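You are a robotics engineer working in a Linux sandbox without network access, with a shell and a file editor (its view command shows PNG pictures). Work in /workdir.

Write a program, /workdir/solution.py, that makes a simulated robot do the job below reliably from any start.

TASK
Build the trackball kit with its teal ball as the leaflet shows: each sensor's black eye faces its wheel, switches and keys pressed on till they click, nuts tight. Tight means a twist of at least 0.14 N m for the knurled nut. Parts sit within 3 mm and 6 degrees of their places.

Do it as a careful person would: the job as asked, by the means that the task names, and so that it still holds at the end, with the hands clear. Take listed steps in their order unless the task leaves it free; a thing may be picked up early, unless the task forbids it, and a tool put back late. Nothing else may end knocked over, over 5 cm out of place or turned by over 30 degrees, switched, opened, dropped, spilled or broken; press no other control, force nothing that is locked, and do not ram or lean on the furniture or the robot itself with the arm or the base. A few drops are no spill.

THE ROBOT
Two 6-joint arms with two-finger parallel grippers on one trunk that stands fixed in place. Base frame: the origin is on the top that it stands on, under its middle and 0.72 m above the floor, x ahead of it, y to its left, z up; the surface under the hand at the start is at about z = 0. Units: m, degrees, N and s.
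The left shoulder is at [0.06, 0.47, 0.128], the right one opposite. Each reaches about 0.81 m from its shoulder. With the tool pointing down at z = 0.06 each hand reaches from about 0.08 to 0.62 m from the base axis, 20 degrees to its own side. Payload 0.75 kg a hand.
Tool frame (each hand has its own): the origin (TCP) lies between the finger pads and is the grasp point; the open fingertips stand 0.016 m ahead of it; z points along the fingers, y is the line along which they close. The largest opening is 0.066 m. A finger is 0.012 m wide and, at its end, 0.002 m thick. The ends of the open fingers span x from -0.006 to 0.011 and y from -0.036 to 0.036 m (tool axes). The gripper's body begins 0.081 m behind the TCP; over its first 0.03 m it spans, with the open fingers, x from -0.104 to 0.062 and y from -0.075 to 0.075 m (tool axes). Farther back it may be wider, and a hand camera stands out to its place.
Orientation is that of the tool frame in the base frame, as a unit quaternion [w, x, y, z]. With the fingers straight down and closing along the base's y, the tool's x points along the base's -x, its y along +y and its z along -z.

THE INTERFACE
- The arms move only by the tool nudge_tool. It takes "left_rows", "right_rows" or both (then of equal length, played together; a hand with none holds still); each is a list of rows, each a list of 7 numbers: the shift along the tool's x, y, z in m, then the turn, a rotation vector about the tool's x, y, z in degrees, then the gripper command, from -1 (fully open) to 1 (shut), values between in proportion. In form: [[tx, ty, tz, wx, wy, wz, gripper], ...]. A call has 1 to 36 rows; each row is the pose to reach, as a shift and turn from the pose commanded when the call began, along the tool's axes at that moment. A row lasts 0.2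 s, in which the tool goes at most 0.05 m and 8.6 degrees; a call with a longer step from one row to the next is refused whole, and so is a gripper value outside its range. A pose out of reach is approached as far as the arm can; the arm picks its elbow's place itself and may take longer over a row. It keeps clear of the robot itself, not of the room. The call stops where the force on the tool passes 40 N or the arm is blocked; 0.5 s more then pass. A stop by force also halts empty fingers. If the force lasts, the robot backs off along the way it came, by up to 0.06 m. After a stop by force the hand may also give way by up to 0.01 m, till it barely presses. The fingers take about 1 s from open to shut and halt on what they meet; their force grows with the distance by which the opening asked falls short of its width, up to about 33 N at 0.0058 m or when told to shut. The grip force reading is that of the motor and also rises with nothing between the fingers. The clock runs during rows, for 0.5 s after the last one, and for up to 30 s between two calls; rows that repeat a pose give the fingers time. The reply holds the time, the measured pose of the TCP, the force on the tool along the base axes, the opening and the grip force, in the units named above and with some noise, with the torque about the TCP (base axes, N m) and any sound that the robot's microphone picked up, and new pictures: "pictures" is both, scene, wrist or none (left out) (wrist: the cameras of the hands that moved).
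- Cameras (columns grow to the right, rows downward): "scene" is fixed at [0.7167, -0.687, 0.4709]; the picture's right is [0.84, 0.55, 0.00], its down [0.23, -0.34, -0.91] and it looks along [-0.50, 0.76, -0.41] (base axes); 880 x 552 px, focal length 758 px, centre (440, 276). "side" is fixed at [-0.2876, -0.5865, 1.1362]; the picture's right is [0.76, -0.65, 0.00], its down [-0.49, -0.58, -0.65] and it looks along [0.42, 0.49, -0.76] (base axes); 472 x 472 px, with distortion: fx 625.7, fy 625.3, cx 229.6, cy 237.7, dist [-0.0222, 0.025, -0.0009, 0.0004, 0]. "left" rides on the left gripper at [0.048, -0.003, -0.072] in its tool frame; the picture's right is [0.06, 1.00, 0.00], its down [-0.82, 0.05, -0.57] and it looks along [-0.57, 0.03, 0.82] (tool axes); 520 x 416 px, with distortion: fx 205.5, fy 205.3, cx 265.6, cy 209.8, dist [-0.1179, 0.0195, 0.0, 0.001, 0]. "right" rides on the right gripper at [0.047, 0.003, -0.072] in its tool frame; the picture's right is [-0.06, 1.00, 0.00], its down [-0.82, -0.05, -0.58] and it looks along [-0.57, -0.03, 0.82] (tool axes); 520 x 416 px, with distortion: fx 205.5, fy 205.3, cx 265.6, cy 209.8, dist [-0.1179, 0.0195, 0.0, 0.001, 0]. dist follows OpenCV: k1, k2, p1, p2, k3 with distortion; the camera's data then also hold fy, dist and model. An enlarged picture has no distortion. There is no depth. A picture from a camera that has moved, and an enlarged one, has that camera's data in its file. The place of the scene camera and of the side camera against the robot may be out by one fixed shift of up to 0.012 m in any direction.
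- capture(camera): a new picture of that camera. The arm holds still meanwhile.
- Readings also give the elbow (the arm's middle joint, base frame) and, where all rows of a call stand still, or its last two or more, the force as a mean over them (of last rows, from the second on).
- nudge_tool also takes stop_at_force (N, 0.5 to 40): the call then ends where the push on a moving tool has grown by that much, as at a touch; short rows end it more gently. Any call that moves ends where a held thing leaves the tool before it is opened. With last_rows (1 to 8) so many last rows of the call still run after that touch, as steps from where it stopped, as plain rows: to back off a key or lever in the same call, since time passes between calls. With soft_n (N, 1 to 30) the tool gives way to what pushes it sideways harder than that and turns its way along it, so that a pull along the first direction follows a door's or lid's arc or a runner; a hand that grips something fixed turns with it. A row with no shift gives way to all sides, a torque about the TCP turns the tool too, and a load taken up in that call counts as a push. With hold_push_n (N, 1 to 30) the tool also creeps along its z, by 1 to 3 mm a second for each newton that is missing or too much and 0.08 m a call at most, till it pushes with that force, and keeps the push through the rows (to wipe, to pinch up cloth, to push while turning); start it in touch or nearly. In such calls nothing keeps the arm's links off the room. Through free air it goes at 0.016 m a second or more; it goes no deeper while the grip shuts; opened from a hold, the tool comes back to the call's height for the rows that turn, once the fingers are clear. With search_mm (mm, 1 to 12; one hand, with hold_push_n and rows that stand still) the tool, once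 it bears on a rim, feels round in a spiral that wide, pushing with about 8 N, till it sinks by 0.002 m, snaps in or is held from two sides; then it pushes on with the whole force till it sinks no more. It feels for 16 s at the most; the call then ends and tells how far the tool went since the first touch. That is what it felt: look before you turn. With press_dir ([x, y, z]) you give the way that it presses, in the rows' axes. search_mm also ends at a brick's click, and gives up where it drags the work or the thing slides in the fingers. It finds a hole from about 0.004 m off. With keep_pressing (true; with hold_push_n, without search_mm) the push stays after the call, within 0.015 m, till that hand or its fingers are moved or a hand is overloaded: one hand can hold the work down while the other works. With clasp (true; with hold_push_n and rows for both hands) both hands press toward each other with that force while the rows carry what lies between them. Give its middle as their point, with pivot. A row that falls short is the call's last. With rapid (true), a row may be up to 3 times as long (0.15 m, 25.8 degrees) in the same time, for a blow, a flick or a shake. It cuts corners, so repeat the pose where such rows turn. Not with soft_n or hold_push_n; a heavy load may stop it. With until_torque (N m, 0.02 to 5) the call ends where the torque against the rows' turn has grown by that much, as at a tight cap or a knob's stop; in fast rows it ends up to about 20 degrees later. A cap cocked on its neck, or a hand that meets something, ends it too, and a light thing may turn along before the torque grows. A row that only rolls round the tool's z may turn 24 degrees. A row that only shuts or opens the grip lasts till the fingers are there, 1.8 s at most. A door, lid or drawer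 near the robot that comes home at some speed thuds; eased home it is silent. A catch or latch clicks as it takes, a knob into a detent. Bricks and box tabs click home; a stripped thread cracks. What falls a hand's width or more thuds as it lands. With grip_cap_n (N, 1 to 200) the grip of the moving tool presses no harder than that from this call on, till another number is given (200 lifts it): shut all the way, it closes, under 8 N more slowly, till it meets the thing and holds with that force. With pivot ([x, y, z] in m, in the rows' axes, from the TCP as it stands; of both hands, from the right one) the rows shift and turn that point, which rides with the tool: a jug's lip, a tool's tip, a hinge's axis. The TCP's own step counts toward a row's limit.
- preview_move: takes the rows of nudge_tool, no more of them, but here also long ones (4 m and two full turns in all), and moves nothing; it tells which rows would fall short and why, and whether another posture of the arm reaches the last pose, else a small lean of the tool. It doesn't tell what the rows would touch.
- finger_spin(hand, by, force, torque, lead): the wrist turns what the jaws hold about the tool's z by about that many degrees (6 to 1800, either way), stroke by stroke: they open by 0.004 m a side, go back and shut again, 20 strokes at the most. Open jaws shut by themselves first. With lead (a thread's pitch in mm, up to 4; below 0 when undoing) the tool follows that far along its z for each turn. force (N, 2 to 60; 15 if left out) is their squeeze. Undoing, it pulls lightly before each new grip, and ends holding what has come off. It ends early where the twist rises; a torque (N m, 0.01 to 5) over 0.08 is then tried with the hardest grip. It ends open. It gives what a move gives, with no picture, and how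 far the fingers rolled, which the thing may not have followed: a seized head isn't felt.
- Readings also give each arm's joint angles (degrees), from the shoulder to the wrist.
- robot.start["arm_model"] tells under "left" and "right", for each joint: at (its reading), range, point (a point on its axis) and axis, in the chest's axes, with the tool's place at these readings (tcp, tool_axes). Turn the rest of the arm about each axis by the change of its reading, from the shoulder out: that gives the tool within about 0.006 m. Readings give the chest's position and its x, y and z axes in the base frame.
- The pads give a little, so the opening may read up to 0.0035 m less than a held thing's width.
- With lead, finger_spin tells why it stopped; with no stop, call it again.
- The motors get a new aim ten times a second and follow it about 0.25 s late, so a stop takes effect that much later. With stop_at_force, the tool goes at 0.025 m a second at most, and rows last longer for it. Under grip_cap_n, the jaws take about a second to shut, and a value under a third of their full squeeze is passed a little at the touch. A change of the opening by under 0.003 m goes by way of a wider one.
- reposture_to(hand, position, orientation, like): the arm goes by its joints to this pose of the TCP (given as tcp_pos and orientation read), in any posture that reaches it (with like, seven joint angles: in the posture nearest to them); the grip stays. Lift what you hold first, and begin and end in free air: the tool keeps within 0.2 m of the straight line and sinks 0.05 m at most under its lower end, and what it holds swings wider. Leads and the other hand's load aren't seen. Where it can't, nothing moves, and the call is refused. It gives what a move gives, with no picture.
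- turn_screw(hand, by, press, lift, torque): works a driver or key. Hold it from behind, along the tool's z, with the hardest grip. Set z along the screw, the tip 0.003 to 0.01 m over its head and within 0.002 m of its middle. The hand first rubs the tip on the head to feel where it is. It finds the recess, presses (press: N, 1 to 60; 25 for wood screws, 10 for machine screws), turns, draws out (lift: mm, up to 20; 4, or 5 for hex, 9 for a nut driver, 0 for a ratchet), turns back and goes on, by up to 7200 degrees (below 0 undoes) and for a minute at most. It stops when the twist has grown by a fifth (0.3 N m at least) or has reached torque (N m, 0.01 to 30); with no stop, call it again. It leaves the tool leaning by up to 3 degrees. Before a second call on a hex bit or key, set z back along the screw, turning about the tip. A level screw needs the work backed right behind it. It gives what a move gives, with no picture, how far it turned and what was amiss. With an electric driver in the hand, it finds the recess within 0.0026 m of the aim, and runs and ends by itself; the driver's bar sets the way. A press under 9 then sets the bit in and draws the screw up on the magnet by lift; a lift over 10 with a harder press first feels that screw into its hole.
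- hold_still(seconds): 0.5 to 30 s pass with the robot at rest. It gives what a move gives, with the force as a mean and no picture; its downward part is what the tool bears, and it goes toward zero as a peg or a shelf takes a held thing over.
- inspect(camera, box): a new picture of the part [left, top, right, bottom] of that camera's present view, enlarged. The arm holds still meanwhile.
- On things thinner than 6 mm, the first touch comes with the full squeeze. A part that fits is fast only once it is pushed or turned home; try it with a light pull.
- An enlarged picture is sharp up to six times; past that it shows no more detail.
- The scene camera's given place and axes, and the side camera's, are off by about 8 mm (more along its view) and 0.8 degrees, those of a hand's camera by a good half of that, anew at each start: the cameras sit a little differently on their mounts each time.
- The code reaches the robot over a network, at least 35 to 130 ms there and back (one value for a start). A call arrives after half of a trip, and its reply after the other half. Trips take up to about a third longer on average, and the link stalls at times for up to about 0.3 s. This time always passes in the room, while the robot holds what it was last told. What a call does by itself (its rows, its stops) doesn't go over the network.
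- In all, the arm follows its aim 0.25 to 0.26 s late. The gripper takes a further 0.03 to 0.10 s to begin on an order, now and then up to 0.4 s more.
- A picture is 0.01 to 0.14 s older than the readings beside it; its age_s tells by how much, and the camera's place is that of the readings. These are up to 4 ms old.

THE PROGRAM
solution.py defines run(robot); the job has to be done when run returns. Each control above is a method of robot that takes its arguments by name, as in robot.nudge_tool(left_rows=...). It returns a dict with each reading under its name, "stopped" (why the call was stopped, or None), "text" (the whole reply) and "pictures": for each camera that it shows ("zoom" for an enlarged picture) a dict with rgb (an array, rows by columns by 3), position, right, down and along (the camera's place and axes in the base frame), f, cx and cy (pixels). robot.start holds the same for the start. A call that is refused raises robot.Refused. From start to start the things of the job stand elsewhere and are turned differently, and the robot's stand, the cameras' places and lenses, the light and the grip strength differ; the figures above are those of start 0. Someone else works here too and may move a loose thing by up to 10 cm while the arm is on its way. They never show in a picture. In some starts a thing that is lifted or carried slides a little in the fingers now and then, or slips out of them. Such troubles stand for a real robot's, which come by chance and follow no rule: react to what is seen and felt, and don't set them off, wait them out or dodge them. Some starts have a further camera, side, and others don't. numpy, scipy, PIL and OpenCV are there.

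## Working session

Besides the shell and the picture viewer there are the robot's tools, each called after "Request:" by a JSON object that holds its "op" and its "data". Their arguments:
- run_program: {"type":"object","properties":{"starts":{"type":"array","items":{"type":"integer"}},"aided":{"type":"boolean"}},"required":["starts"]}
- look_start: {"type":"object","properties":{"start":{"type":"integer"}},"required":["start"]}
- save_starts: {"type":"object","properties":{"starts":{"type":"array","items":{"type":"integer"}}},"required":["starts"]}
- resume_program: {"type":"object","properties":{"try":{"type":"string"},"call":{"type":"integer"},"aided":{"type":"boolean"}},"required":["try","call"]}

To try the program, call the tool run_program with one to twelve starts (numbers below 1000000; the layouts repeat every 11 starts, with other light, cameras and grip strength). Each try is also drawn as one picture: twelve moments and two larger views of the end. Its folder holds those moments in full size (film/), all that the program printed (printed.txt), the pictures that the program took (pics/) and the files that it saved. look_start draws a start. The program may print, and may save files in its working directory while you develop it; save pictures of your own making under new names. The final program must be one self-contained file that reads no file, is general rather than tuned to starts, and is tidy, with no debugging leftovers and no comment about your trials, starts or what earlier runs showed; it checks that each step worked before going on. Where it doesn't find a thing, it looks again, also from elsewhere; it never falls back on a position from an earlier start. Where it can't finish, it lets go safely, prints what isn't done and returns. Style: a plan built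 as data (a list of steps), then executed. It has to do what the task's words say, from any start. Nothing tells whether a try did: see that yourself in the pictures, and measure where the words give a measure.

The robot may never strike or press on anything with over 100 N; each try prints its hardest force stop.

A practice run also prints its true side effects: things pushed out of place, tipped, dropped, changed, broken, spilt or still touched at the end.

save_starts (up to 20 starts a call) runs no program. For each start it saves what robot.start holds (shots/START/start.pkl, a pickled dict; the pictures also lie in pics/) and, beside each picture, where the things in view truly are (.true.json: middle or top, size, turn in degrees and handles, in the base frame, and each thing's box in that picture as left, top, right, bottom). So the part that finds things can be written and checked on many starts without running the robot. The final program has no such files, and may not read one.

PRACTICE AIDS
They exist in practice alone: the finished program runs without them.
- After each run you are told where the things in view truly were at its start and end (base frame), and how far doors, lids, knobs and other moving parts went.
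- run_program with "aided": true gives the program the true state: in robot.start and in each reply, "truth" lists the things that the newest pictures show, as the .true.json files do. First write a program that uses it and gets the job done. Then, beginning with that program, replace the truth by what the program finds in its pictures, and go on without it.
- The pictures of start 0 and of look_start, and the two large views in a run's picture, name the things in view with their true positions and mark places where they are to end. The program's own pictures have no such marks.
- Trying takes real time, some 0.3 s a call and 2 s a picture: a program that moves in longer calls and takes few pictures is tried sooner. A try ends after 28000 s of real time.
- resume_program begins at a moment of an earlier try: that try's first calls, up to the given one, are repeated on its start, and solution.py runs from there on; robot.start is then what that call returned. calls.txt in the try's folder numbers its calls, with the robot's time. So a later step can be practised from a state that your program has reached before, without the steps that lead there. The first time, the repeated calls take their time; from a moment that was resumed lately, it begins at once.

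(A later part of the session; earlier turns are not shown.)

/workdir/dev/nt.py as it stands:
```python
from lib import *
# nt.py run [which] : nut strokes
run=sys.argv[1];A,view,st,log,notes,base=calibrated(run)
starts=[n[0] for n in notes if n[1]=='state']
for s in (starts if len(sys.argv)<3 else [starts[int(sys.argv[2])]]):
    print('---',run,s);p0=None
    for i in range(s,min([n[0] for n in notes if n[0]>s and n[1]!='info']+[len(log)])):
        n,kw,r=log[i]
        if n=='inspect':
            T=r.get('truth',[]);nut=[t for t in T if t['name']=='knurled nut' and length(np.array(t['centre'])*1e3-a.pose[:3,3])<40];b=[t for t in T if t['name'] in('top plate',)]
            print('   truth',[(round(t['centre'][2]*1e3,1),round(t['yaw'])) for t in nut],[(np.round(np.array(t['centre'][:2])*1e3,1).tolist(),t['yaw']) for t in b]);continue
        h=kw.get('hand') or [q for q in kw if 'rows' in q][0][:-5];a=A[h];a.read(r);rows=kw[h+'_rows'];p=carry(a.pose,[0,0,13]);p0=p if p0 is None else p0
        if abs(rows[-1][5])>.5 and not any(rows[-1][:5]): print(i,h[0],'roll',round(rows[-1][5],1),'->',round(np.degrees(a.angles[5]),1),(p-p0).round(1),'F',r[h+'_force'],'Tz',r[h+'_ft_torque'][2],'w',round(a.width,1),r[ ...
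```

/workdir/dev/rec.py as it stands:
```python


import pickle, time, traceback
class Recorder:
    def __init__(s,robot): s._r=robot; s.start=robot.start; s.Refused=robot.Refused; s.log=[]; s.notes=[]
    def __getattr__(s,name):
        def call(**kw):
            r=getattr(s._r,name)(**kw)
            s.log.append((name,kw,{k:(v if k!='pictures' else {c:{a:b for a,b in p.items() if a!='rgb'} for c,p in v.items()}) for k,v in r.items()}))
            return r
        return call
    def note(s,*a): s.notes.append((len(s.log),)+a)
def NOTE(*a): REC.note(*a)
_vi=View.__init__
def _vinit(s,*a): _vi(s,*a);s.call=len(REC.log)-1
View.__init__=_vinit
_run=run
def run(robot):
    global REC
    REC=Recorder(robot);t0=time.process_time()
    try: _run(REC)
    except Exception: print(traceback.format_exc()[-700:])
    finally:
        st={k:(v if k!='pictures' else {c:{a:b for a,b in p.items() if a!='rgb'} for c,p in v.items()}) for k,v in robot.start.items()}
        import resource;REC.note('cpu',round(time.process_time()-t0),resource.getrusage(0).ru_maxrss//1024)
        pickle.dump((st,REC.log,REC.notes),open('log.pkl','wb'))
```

```bash
cd /workdir; mv dev/nt.py dev/nuts.py; rm -rf dev/__pycache__; (python dev/nuts.py 019_start101 0; python dev/nuts.py 019_start107 | cut -c1-150 | head -70) 2>&1 | tail -110
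```

```text
249 l roll 0.8 -> 124.8 [ -6.1 -12.5   7.7] F [2.4, -4.3, -0.2] Tz 0.15 w 0.1 11.6  
250 l roll 0.8 -> 123.8 [ -6.7 -12.3   7.7] F [-0.1, -0.6, -0.6] Tz 0.13 w 0.1 11.8  
   truth [(69.0, -82)] [([342.0, -13.0], -93.0)]
252 l roll 0.8 -> 123.6 [ -6.6 -12.3   7.8] F [-1.8, 0.4, -0.7] Tz 0.14 w 0.1 11.5  
253 l roll 0.8 -> 122.4 [ -7.  -12.1   7.8] F [-1.0, -0.7, -1.0] Tz 0.15 w 0.1 11.0  
254 l roll 0.8 -> 121.6 [ -7.3 -11.8   8.1] F [-2.2, 1.8, -0.6] Tz 0.11 w 0.1 11.3  
255 l roll 0.8 -> 120.7 [ -7.  -12.2   8.2] F [-1.4, 0.8, -1.6] Tz 0.1 w 0.1 11.7  
256 l roll 0.8 -> 120.1 [ -7.2 -11.9   8.2] F [-2.1, 1.7, -1.3] Tz 0.18 w 0.1 11.5  
   truth [(69.0, -82)] [([342.0, -13.0], -93.0)]
258 l roll 0.8 -> 119.3 [ -7.  -12.3   8.3] F [2.1, -5.2, 0.5] Tz 0.11 w 0.1 11.3  
259 l roll 0.8 -> 118.5 [ -6.4 -11.9   8.2] F [-0.5, -0.3, 0.9] Tz 0.09 w 0.1 11.5  
260 l roll 0.8 -> 117.4 [ -6.5 -11.9   8.2] F [-1.6, 0.8, -0.4] Tz 0.12 w 0.1 11.4  
261 l roll 0.8 -> 116.6 [ -6.8 -11.7   8.2] F [-2.9, 1.9, -1.1] Tz 0.11 w 0.1 11.7  
262 l roll 0.8 -> 116.4 [ -6.7 -11.7   8.2] F [-1.2, -1.4, -0.1] Tz 0.14 w 0.1 11.6  
   truth [(69.0, -82)] [([342.0, -13.0], -93.0)]
264 l roll 0.8 -> 115.1 [ -6.8 -11.8   8.3] F [-0.2, -0.6, -0.1] Tz 0.12 w 0.1 11.5  
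265 l roll 0.8 -> 114.2 [ -6.7 -11.7   8.3] F [-1.2, -0.7, 1.3] Tz 0.14 w 0.1 11.7  
266 l roll 0.8 -> 113.3 [ -6.7 -11.8   8.3] F [-1.8, -0.6, -0.1] Tz 0.1 w 0.1 12.0  
267 l roll 0.8 -> 112.7 [ -6.7 -11.7   8.3] F [-1.7, -0.2, 0.2] Tz 0.09 w 0.1 11.4  
268 l roll 0.8 -> 112.0 [ -6.6 -11.7   8.3] F [-1.1, -1.5, 0.1] Tz 0.13 w 0.1 11.6  
   truth [(69.0, -82)] [([342.0, -13.0], -93.0)]
270 l roll 0.8 -> 110.8 [ -6.7 -11.7   8.3] F [-1.4, -0.8, -0.6] Tz 0.11 w 0.1 11.8  
271 l roll 0.8 -> 110.6 [ -6.6 -11.7   8.3] F [-0.7, -1.6, 1.0] Tz 0.15 w 0.1 11.7  
272 l roll 0.8 -> 109.8 [ -6.6 -11.7   8.3] F [-1.3, -0.3, 0.0] Tz 0.1 w 0.1 11.8  
273 l roll 0.8 -> 108.9 [ -6.7 -11.8   8.3] F [-0.3, -0.6, -0.6] Tz 0.11 w 0.1 11.6  
274 l roll 0.8 -> 108.0 [ -6.6 -11.7   8.3] F [-0.5, -0.4, 0.0] Tz 0.16 w 0.1 11.4  
   truth [(69.0, -82)] [([342.0, -13.0], -93.0)]
276 l roll 0.8 -> 107.0 [ -6.7 -11.8   8.3] F [-0.1, 0.2, 0.1] Tz 0.11 w 0.1 11.1  
277 l roll 0.8 -> 106.4 [ -6.7 -11.8   8.3] F [-0.8, 0.1, -0.5] Tz 0.07 w 0.1 11.5  
278 l roll 0.8 -> 105.5 [ -6.9 -11.5   8.3] F [-2.7, 1.6, -1.0] Tz 0.13 w 0.1 11.3  
279 l roll 0.8 -> 104.9 [ -7.2 -11.6   8.2] F [-5.1, 5.9, -1.6] Tz 0.09 w 0.1 11.3  
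280 l roll 0.8 -> 104.1 [ -7.1 -11.6   8.3] F [-5.0, 5.2, -1.7] Tz 0.12 w 0.1 11.3  
   truth [(69.0, -82)] [([342.0, -13.0], -93.0)]
282 l roll 0.8 -> 103.4 [ -7.1 -11.5   8.4] F [-5.3, 4.8, -1.8] Tz 0.14 w 0.1 11.2  
283 l roll 0.8 -> 102.4 [ -5.9 -12.9   8.8] F [2.5, -4.7, 0.8] Tz 0.06 w 0.1 11.1  
284 l roll 0.8 -> 101.5 [ -5.8 -12.7   8.7] F [-0.9, 0.3, 0.7] Tz 0.13 w 0.1 11.8  
285 l roll 0.8 -> 100.6 [ -5.8 -12.8   8.7] F [-0.6, -0.6, 1.4] Tz 0.13 w 0.1 11.7  
286 l roll 0.8 -> 100.3 [ -5.8 -12.7   8.7] F [-0.5, -1.2, 0.6] Tz 0.1 w 0.1 12.1  
   truth [(69.0, -82)] [([342.0, -13.0], -93.0)]
   truth [] [([342.0, -13.0], -93.0)]
--- 019_start107 184
186 l roll 132.9 -> -134.4 [ 1.6 -0.5 -0. ] F [3.0, -4.9, -1.3] Tz 0.07 w 20.4 10.0  
   truth [(70.0, -75)] [([352.0, -17.0], -87.0)]
190 l roll -269.9 -> 134.9 [ 0.7 -1.8 -0. ] F [-2.2, 3.0, 0.0] Tz -0.09 w 29.7 0.1  
193 l roll 270.2 -> -134.4 [ 1.3 -0.8 -0.6] F [-7.4, 10.8, 0.1] Tz 0.06 w 19.8 8.4  
   truth [(69.0, 13)] [([352.0, -17.0], -87.0)]
197 l roll -269.8 -> 134.6 [ 0.7 -1.7 -0.7] F [1.4, -0.9, 0.7] Tz -0.05 w 30.1 0.0  
200 l roll 270.2 -> -135.1 [ 0.2 -0.4 -1. ] F [-1.5, 2.6, 0.8] Tz 0.08 w 19.9 9.0  
   truth [(69.0, 102)] [([352.0, -17.0], -87.0)]
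204 l roll -270.2 -> 134.1 [-0.8 -0.8 -1.3] F [-0.8, 2.3, -0.1] Tz -0.11 w 29.9 0.1  
207 l roll 269.8 -> -134.6 [ 0.7 -0.7 -1.9] F [-2.8, 4.9, -0.1] Tz 0.12 w 20.0 8.7  
   truth [(68.0, -167)] [([352.0, -17.0], -87.0)]
211 l roll -269.8 -> 134.4 [-0.5 -1.1 -2. ] F [-3.3, 4.0, -1.3] Tz -0.1 w 29.7 0.0  
214 l roll 270.2 -> -134.2 [ 0.7 -0.8 -2.2] F [3.2, -5.8, 2.6] Tz 0.1 w 19.7 8.2  
   truth [(68.0, -77)] [([352.0, -17.0], -87.0)]
218 l roll -269.4 -> 134.4 [ 0.7 -1.7 -1.9] F [-0.7, 2.4, 0.2] Tz -0.07 w 29.8 0.0  
221 l roll 270.1 -> -134.4 [ 0.  -0.5 -1.8] F [3.0, -3.9, 2.2] Tz 0.1 w 19.3 8.5  
   truth [(67.0, 12)] [([352.0, -17.0], -87.0)]
225 l roll -269.8 -> 134.7 [-0.1 -1.6 -0.9] F [-1.3, 0.8, 0.2] Tz -0.08 w 29.9 0.0  
228 l roll 270.1 -> -134.2 [ 0.3 -0.5 -1. ] F [-3.7, 6.8, -3.7] Tz 0.09 w 19.9 8.1  
   truth [(66.0, 103)] [([352.0, -16.0], -87.0)]
232 l roll -269.4 -> 134.6 [ 0.4 -1.3 -1.3] F [2.1, -2.7, 0.8] Tz -0.05 w 29.9 0.0  
235 l roll 269.9 -> -134.1 [ 0.4 -0.4 -1.4] F [-3.2, 5.5, -0.2] Tz 0.06 w 20.1 7.9  
   truth [(66.0, -167)] [([352.0, -16.0], -87.0)]
239 l roll -269.8 -> 134.8 [-0.4 -0.3 -1.7] F [-2.6, 5.1, -0.3] Tz -0.09 w 30.0 0.1  
242 l roll 270.4 -> -132.0 [12.2  5.1 -1.7] F [-0.3, 1.0, -0.4] Tz -0.12 w 1.4 0.2  stopped in row 12 (left hand): the held thing left the tool; the c
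   truth [(65.0, 47)] [([350.0, -14.0], -85.0)]
246 l roll -267.0 -> 134.1 [-9.  -4.1  0.4] F [-6.3, -0.6, 5.1] Tz -0.22 w 28.2 0.1  
250 l roll 0.8 -> 134.7 [11.4  5.1 -0.1] F [2.6, -3.4, 0.9] Tz 0.12 w 0.0 0.0  
251 l roll 0.8 -> 133.5 [11.   5.1 -0.4] F [-0.8, 0.6, -0.2] Tz 0.11 w 0.0 0.0  
252 l roll 0.8 -> 132.8 [11.5  5.5 -0.5] F [-2.8, 4.1, -0.4] Tz 0.1 w 0.0 0.1  
253 l roll 0.8 -> 131.9 [11.9  4.3 -0.7] F [4.5, -8.3, 1.8] Tz 0.12 w 0.0 0.1  
254 l roll 0.8 -> 131.2 [11.5  4.2 -0.7] F [4.6, -7.3, 2.3] Tz 0.11 w 0.0 0.1  
   truth [(65.0, 36)] [([358.0, -39.0], -96.0)]
256 l roll 0.8 -> 130.3 [ 9.9  6.5 -0.4] F [-5.3, 7.5, -1.6] Tz 0.12 w 0.0 0.1  
257 l roll 0.8 -> 129.4 [10.2  6.1 -0.4] F [-5.3, 7.8, -2.5] Tz 0.06 w 0.0 0.0  
258 l roll 0.8 -> 128.9 [ 9.9  5.9 -0.2] F [-3.3, 5.3, -1.1] Tz 0.05 w 0.0 0.1  
259 l roll 0.8 -> 127.8 [11.6  4.6 -0.3] F [4.8, -7.0, 1.4] Tz 0.1 w 0.0 0.1  
260 l roll 0.8 -> 127.0 [10.2  5.5 -0.3] F [-1.5, 0.2, -0.9] Tz 0.08 w 0.0 0.0  
   truth [(65.0, 36)] [([358.0, -39.0], -96.0)]
262 l roll 0.8 -> 126.3 [10.5  6.2 -0.1] F [-3.1, 6.2, -1.7] Tz 0.15 w 0.0 0.0  
263 l roll 0.8 -> 125.7 [11.7  5.9 -0.2] F [-2.6, 3.4, -1.0] Tz 0.13 w 0.0 0.1  
264 l roll 0.8 -> 124.8 [11.8  4.4 -0.4] F [4.7, -5.4, 0.4] Tz 0.1 w 0.0 0.0  
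265 l roll 0.8 -> 124.0 [10.6  6.4 -0.3] F [-3.7, 4.4, -1.4] Tz 0.12 w 0.0 0.0  
266 l roll 0.8 -> 123.0 [10.3  6.  -0.3] F [-1.5, 1.8, -0.5] Tz 0.09 w 0.0 0.1  
   truth [(65.0, 36)] [([358.0, -39.0], -96.0)]
268 l roll 0.8 -> 122.2 [10.6  6.6  0.3] F [-6.9, 11.2, -1.8] Tz 0.13 w 0.0 0.0  
269 l roll 0.8 -> 121.4 [10.3  6.2  0.4] F [-4.9, 6.4, -0.9] Tz 0.08 w 0.0 0.0  
270 l roll 0.8 -> 120.7 [10.5  6.5  0.5] F [-6.7, 9.9, -1.4] Tz 0.1 w 0.0 0.1  
271 l roll 0.8 -> 119.9 [11.5  5.1  0.3] F [-1.7, 0.0, 0.8] Tz -0.02 w 0.0 0.1  
272 l roll 0.8 -> 119.1 [12.   5.5  0.4] F [0.2, -1.8, 0.7] Tz 0.12 w 0.0 0.0  
   truth [(65.0, 36)] [([358.0, -39.0], -96.0)]
274 l roll 0.8 -> 118.4 [12.4  4.3  0.2] F [4.2, -5.7, 1.9] Tz 0.09 w 0.0 0.2  
275 l roll 0.8 -> 117.6 [11.6  5.1  0.1] F [1.9, -3.6, 0.3] Tz 0.09 w 0.0 0.0  
276 l roll 0.8 -> 116.9 [12.1  5.4  0.1] F [1.5, -2.0, 1.5] Tz 0.15 w 0.0 0.2  
277 l roll 0.8 -> 116.0 [11.6  6.1  0. ] F [-1.3, 2.0, 0.4] Tz 0.1 w 0.0 0.1  
278 l roll 0.8 -> 115.1 [11.6  5.2  0.2] F [-0.5, 0.2, 0.1] Tz 0.1 w 0.0 0.0  
   truth [(65.0, 36)] [([358.0, -39.0], -96.0)]
280 l roll 0.8 -> 114.6 [12.2  5.6  0.2] F [1.4, -1.8, 0.4] Tz 0.07 w 0.0 0.0  
281 l roll 0.8 -> 113.5 [11.3  5.8  0.3] F [-0.2, 0.6, 0.9] Tz -0.01 w 0.0 0.1  
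282 l roll 0.8 -> 112.5 [11.4  4.5  0.2] F [3.5, -4.9, 0.8] Tz 0.1 w 0.0 0.1  
283 l roll 0.8 -> 111.9 [11.8  5.6  0.1] F [-0.7, 1.7, -0.6] Tz 0.11 w 0.0 0.0  
284 l roll 0.8 -> 111.3 [12.3  5.9 -0.1] F [1.4, -3.9, 1.0] Tz 0.08 w 0.0 0.2  
   truth [(65.0, 36)] [([358.0, -39.0], -96.0)]
286 l roll 0.8 -> 110.4 [12.2  4.9 -0.1] F [4.5, -7.5, 2.1] Tz 0.1 w 0.0 0.1  
287 l roll 0.8 -> 109.5 [11.2  6.5  0.1] F [-2.5, 4.2, -1.5] Tz 0.1 w 0.0 0.1  
288 l roll 0.8 -> 108.7 [10.8  6.2  0.1] F [-2.2, 2.4, -0.7] Tz 0.1 w 0.0 0.2  
289 l roll 0.8 -> 107.9 [11.   6.9  0.2] F [-4.6, 6.3, -1.4] Tz 0.11 w 0.0 0.1  
290 l roll 0.8 -> 107.1 [10.7  6.6  0.3] F [-2.7, 1.8, -0.7] Tz 0.07 w 0.0 0.0  
   truth [(65.0, 36)] [([358.0, -39.0], -96.0)]
```

```bash
cd /workdir; (python dev/nuts.py 019_start101 0 | head -12; python dev/nuts.py 019_start104 0| grep -v "roll -2"| head -38;  python dev/nuts.py 019_start107 1 | grep -v "roll -2"| head -24) 2>&1 | sed 's/F \[[^]]*\]//' | cut -c1-150; python dev/lg.py 019_start104 "" cpu
```

```text
--- 019_start101 203
205 l roll 156.7 -> -134.1 [ 1.8 -0.8  2.4]  Tz 0.08 w 19.7 11.6  
   truth [(73.0, 144)] [([342.0, -12.0], -93.0)]
209 l roll -269.5 -> 134.5 [ 2.4 -3.1  5.1]  Tz -0.11 w 29.8 0.1  
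212 l roll 270.0 -> -134.8 [ 3.7 -1.6  3.4]  Tz 0.16 w 19.9 9.4  
   truth [(70.0, -123)] [([342.0, -12.0], -93.0)]
216 l roll -269.9 -> 134.5 [ 3.7 -3.   5.8]  Tz -0.14 w 29.9 0.1  
219 l roll 270.0 -> -134.4 [ 4.2 -2.3  6.2]  Tz 0.13 w 20.1 8.8  
   truth [(69.0, -31)] [([342.0, -13.0], -93.0)]
223 l roll -269.8 -> 134.7 [ 3.9 -3.7  8.7]  Tz -0.09 w 29.8 0.0  
226 l roll 270.3 -> 90.9 [-8.3 -9.7  8.7]  Tz -0.11 w 7.2 0.1  stopped in row 4 (left hand): the held thing left the tool; the commanded pose is now t
   truth [(69.0, -38)] [([342.0, -13.0], -93.0)]
--- 019_start104 204
206 l roll 145.2 -> -134.3 [-3.   1.3  0. ]  Tz 0.12 w 20.0 11.1  
   truth [(70.0, 58)] [([342.0, -16.0], -91.0)]
213 l roll 269.9 -> -133.9 [-3.3  2.7  1. ]  Tz 0.15 w 19.9 9.6  
   truth [(69.0, 149)] [([342.0, -15.0], -90.0)]
220 l roll 270.3 -> -134.5 [-2.7  3.   1.6]  Tz 0.12 w 19.7 8.9  
   truth [(69.0, -121)] [([342.0, -14.0], -90.0)]
227 l roll 270.2 -> -134.3 [-2.8  3.1  1.1]  Tz 0.12 w 19.7 9.3  
   truth [(68.0, -31)] [([342.0, -14.0], -90.0)]
234 l roll 270.0 -> -134.4 [-2.7  3.   1.6]  Tz 0.12 w 19.8 9.3  
   truth [(68.0, 59)] [([342.0, -14.0], -90.0)]
241 l roll 270.3 -> -134.1 [-2.7  3.1  1.5]  Tz 0.12 w 20.0 9.8  
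   truth [(67.0, 149)] [([342.0, -14.0], -90.0)]
248 l roll 270.0 -> -134.0 [-2.5  3.5  2.2]  Tz 0.07 w 19.9 9.2  
   truth [(66.0, -120)] [([342.0, -14.0], -90.0)]
255 l roll 269.8 -> 134.2 [0.  4.4 5.2]  Tz -0.08 w 0.0 19.2  stopped in row 1 (left hand): the held thing left the tool; the commanded pose is now th
   truth [(66.0, -122)] [([342.0, -14.0], -90.0)]
263 l roll 0.8 -> 135.0 [1.4 5.3 5.3]  Tz 0.12 w 0.1 0.1  
264 l roll 0.8 -> 134.1 [1.3 5.1 5.3]  Tz 0.14 w 0.1 0.0  
265 l roll 0.8 -> 133.6 [1.8 5.3 5.4]  Tz 0.12 w 0.1 0.1  
266 l roll 0.8 -> 132.8 [2.1 5.1 5.7]  Tz 0.11 w 0.1 0.0  
267 l roll 0.8 -> 132.0 [1.9 4.9 5.7]  Tz 0.09 w 0.1 0.0  
   truth [(66.0, -119)] [([342.0, -14.0], -90.0)]
269 l roll 0.8 -> 131.1 [1.8 4.7 5.7]  Tz 0.11 w 0.1 0.0  
270 l roll 0.8 -> 130.4 [1.4 4.6 5.7]  Tz 0.08 w 0.1 0.1  
271 l roll 0.8 -> 129.5 [2.3 4.9 5.5]  Tz 0.12 w 0.1 0.0  
272 l roll 0.8 -> 128.6 [2.3 4.3 5.5]  Tz 0.08 w 0.1 0.1  
273 l roll 0.8 -> 127.8 [2.3 3.8 5.4]  Tz 0.09 w 0.1 0.0  
   truth [(66.0, -119)] [([342.0, -14.0], -90.0)]
275 l roll 0.8 -> 127.3 [2.7 4.1 4.9]  Tz 0.1 w 0.1 0.0  
276 l roll 0.8 -> 126.4 [2.8 4.  4.9]  Tz 0.11 w 0.1 0.1  
277 l roll 0.8 -> 125.5 [1.7 5.3 5.1]  Tz 0.09 w 0.1 0.0  
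278 l roll 0.8 -> 124.8 [2.1 6.  5.2]  Tz 0.11 w 0.1 0.1  
279 l roll 0.8 -> 124.2 [3.3 4.2 4.9]  Tz 0.09 w 0.1 0.0  
   truth [(66.0, -119)] [([342.0, -14.0], -90.0)]
281 l roll 0.8 -> 123.3 [2.6 5.6 5. ]  Tz 0.1 w 0.1 0.0  
282 l roll 0.8 -> 122.5 [2.4 5.4 5.1]  Tz 0.12 w 0.1 0.1  
283 l roll 0.8 -> 121.8 [2.2 5.2 5.2]  Tz 0.11 w 0.1 0.1  
--- 019_start107 555
557 r roll 133.5 -> -134.7 [-0.5  1.7  0.1]  Tz 0.1 w 19.8 10.2  
   truth [(70.0, 73)] [([358.0, -43.0], -97.0)]
564 r roll 270.1 -> -134.4 [0.3 2.1 1.8]  Tz 0.14 w 20.0 8.3  
   truth [(69.0, 162)] [([359.0, -42.0], -97.0)]
571 r roll 270.0 -> -134.0 [0.6 2.1 2.5]  Tz 0.14 w 19.9 8.9  
   truth [(69.0, -108)] [([359.0, -42.0], -97.0)]
578 r roll 270.2 -> -134.3 [0.5 1.5 2.9]  Tz 0.11 w 19.9 8.5  
   truth [(68.0, -18)] [([359.0, -42.0], -97.0)]
585 r roll 270.3 -> -134.5 [0.4 2.1 3. ]  Tz 0.07 w 19.9 8.4  
   truth [(68.0, 72)] [([359.0, -42.0], -97.0)]
592 r roll 270.0 -> -46.8 [-3.9  6.4  5.3]  Tz -0.05 w 8.3 2.2  stopped in row 10 (right hand): the held thing left the tool; the commanded pose is no
   truth [(67.0, -93)] [([359.0, -41.0], -97.0)]
596 r roll -181.7 -> 134.6 [-1.8  3.8  5.6]  Tz -0.07 w 29.6 0.0  
600 r roll 50.0 -> 85.6 [0.1 2.2 6. ]  Tz 0.05 w 0.0 19.9  
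   truth [(67.0, -98)] [([359.0, -41.0], -97.0)]
602 r roll 50.0 -> 35.8 [-0.1  1.7  5.7]  Tz 0.08 w 0.0 19.5  
   truth [(67.0, -98)] [([359.0, -41.0], -97.0)]
604 r roll 50.0 -> -14.5 [-0.2  1.1  5.5]  Tz 0.12 w 0.0 19.2  
   truth [(67.0, -98)] [([359.0, -41.0], -97.0)]
   truth [] [([359.0, -41.0], -97.0)]
CPU 32.0 258.0; 
```

```bash
cd /workdir; ls; ls src dev runs; wc -l src/*.py; cat dev/mk.sh
```

```text
dev
mont.py
old
pics
runs
shots
solution.py
src
start0
truths.py
v
dev:
a2.py
a3.py
ba0.py
base.pkl
cal0.py
cal1.pkl
cal1.py
cal2.pkl
cal2.py
cl.py
col.py
e1.py
e10.py
e11.py
e2.py
e3.py
e4.py
e5.py
e6.py
e7.py
e8.py
e9.py
ed.py
exp0.py
eye.py
fitbase.py
fitfingers.py
fitparts.py
kin.py
lg.py
lib.py
m5.py
mk.sh
nuts.py
pl.py
pv.py
rec.py
sp.py
sv.py
sv2.py
t1.py
t2.py
t3.py
t4.py
t5.py
t6.py
t7.py
tones.pkl
zs.py

runs:
002_start3
004_start0
005_start0
006_start0
007_start0
007_start12
008_start0
008_start12
008_start24
008_start36
009_start0
009_start10
009_start5
010_start0
010_start2
010_start8
011_start100
011_start101
011_start102
011_start103
011_start104
011_start105
011_start106
011_start107
011_start108
011_start109
011_start110
012_start100
012_start101
013_start101
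013_start104
014_start101
014_start104
015_start100
015_start101
016_start101
016_start102
017_start101
017_start102
017_start103
018_start100
018_start101
018_start102
018_start103
018_start105
018_start108
019_start101
019_start104
019_start107

src:
a_geometry.py
b_kit.py
c_vision.py
d_arm.py
e_calibration.py
f_parts.py
g_finding.py
h_scout.py
i_routes.py
j_builder.py
  207 src/a_geometry.py
   97 src/b_kit.py
  206 src/c_vision.py
  223 src/d_arm.py
   58 src/e_calibration.py
   98 src/f_parts.py
  184 src/g_finding.py
  191 src/h_scout.py
  125 src/i_routes.py
  298 src/j_builder.py
 1687 total
cd /workdir; cat src/*.py "$@" dev/rec.py > solution.py; python solution.py; date
```

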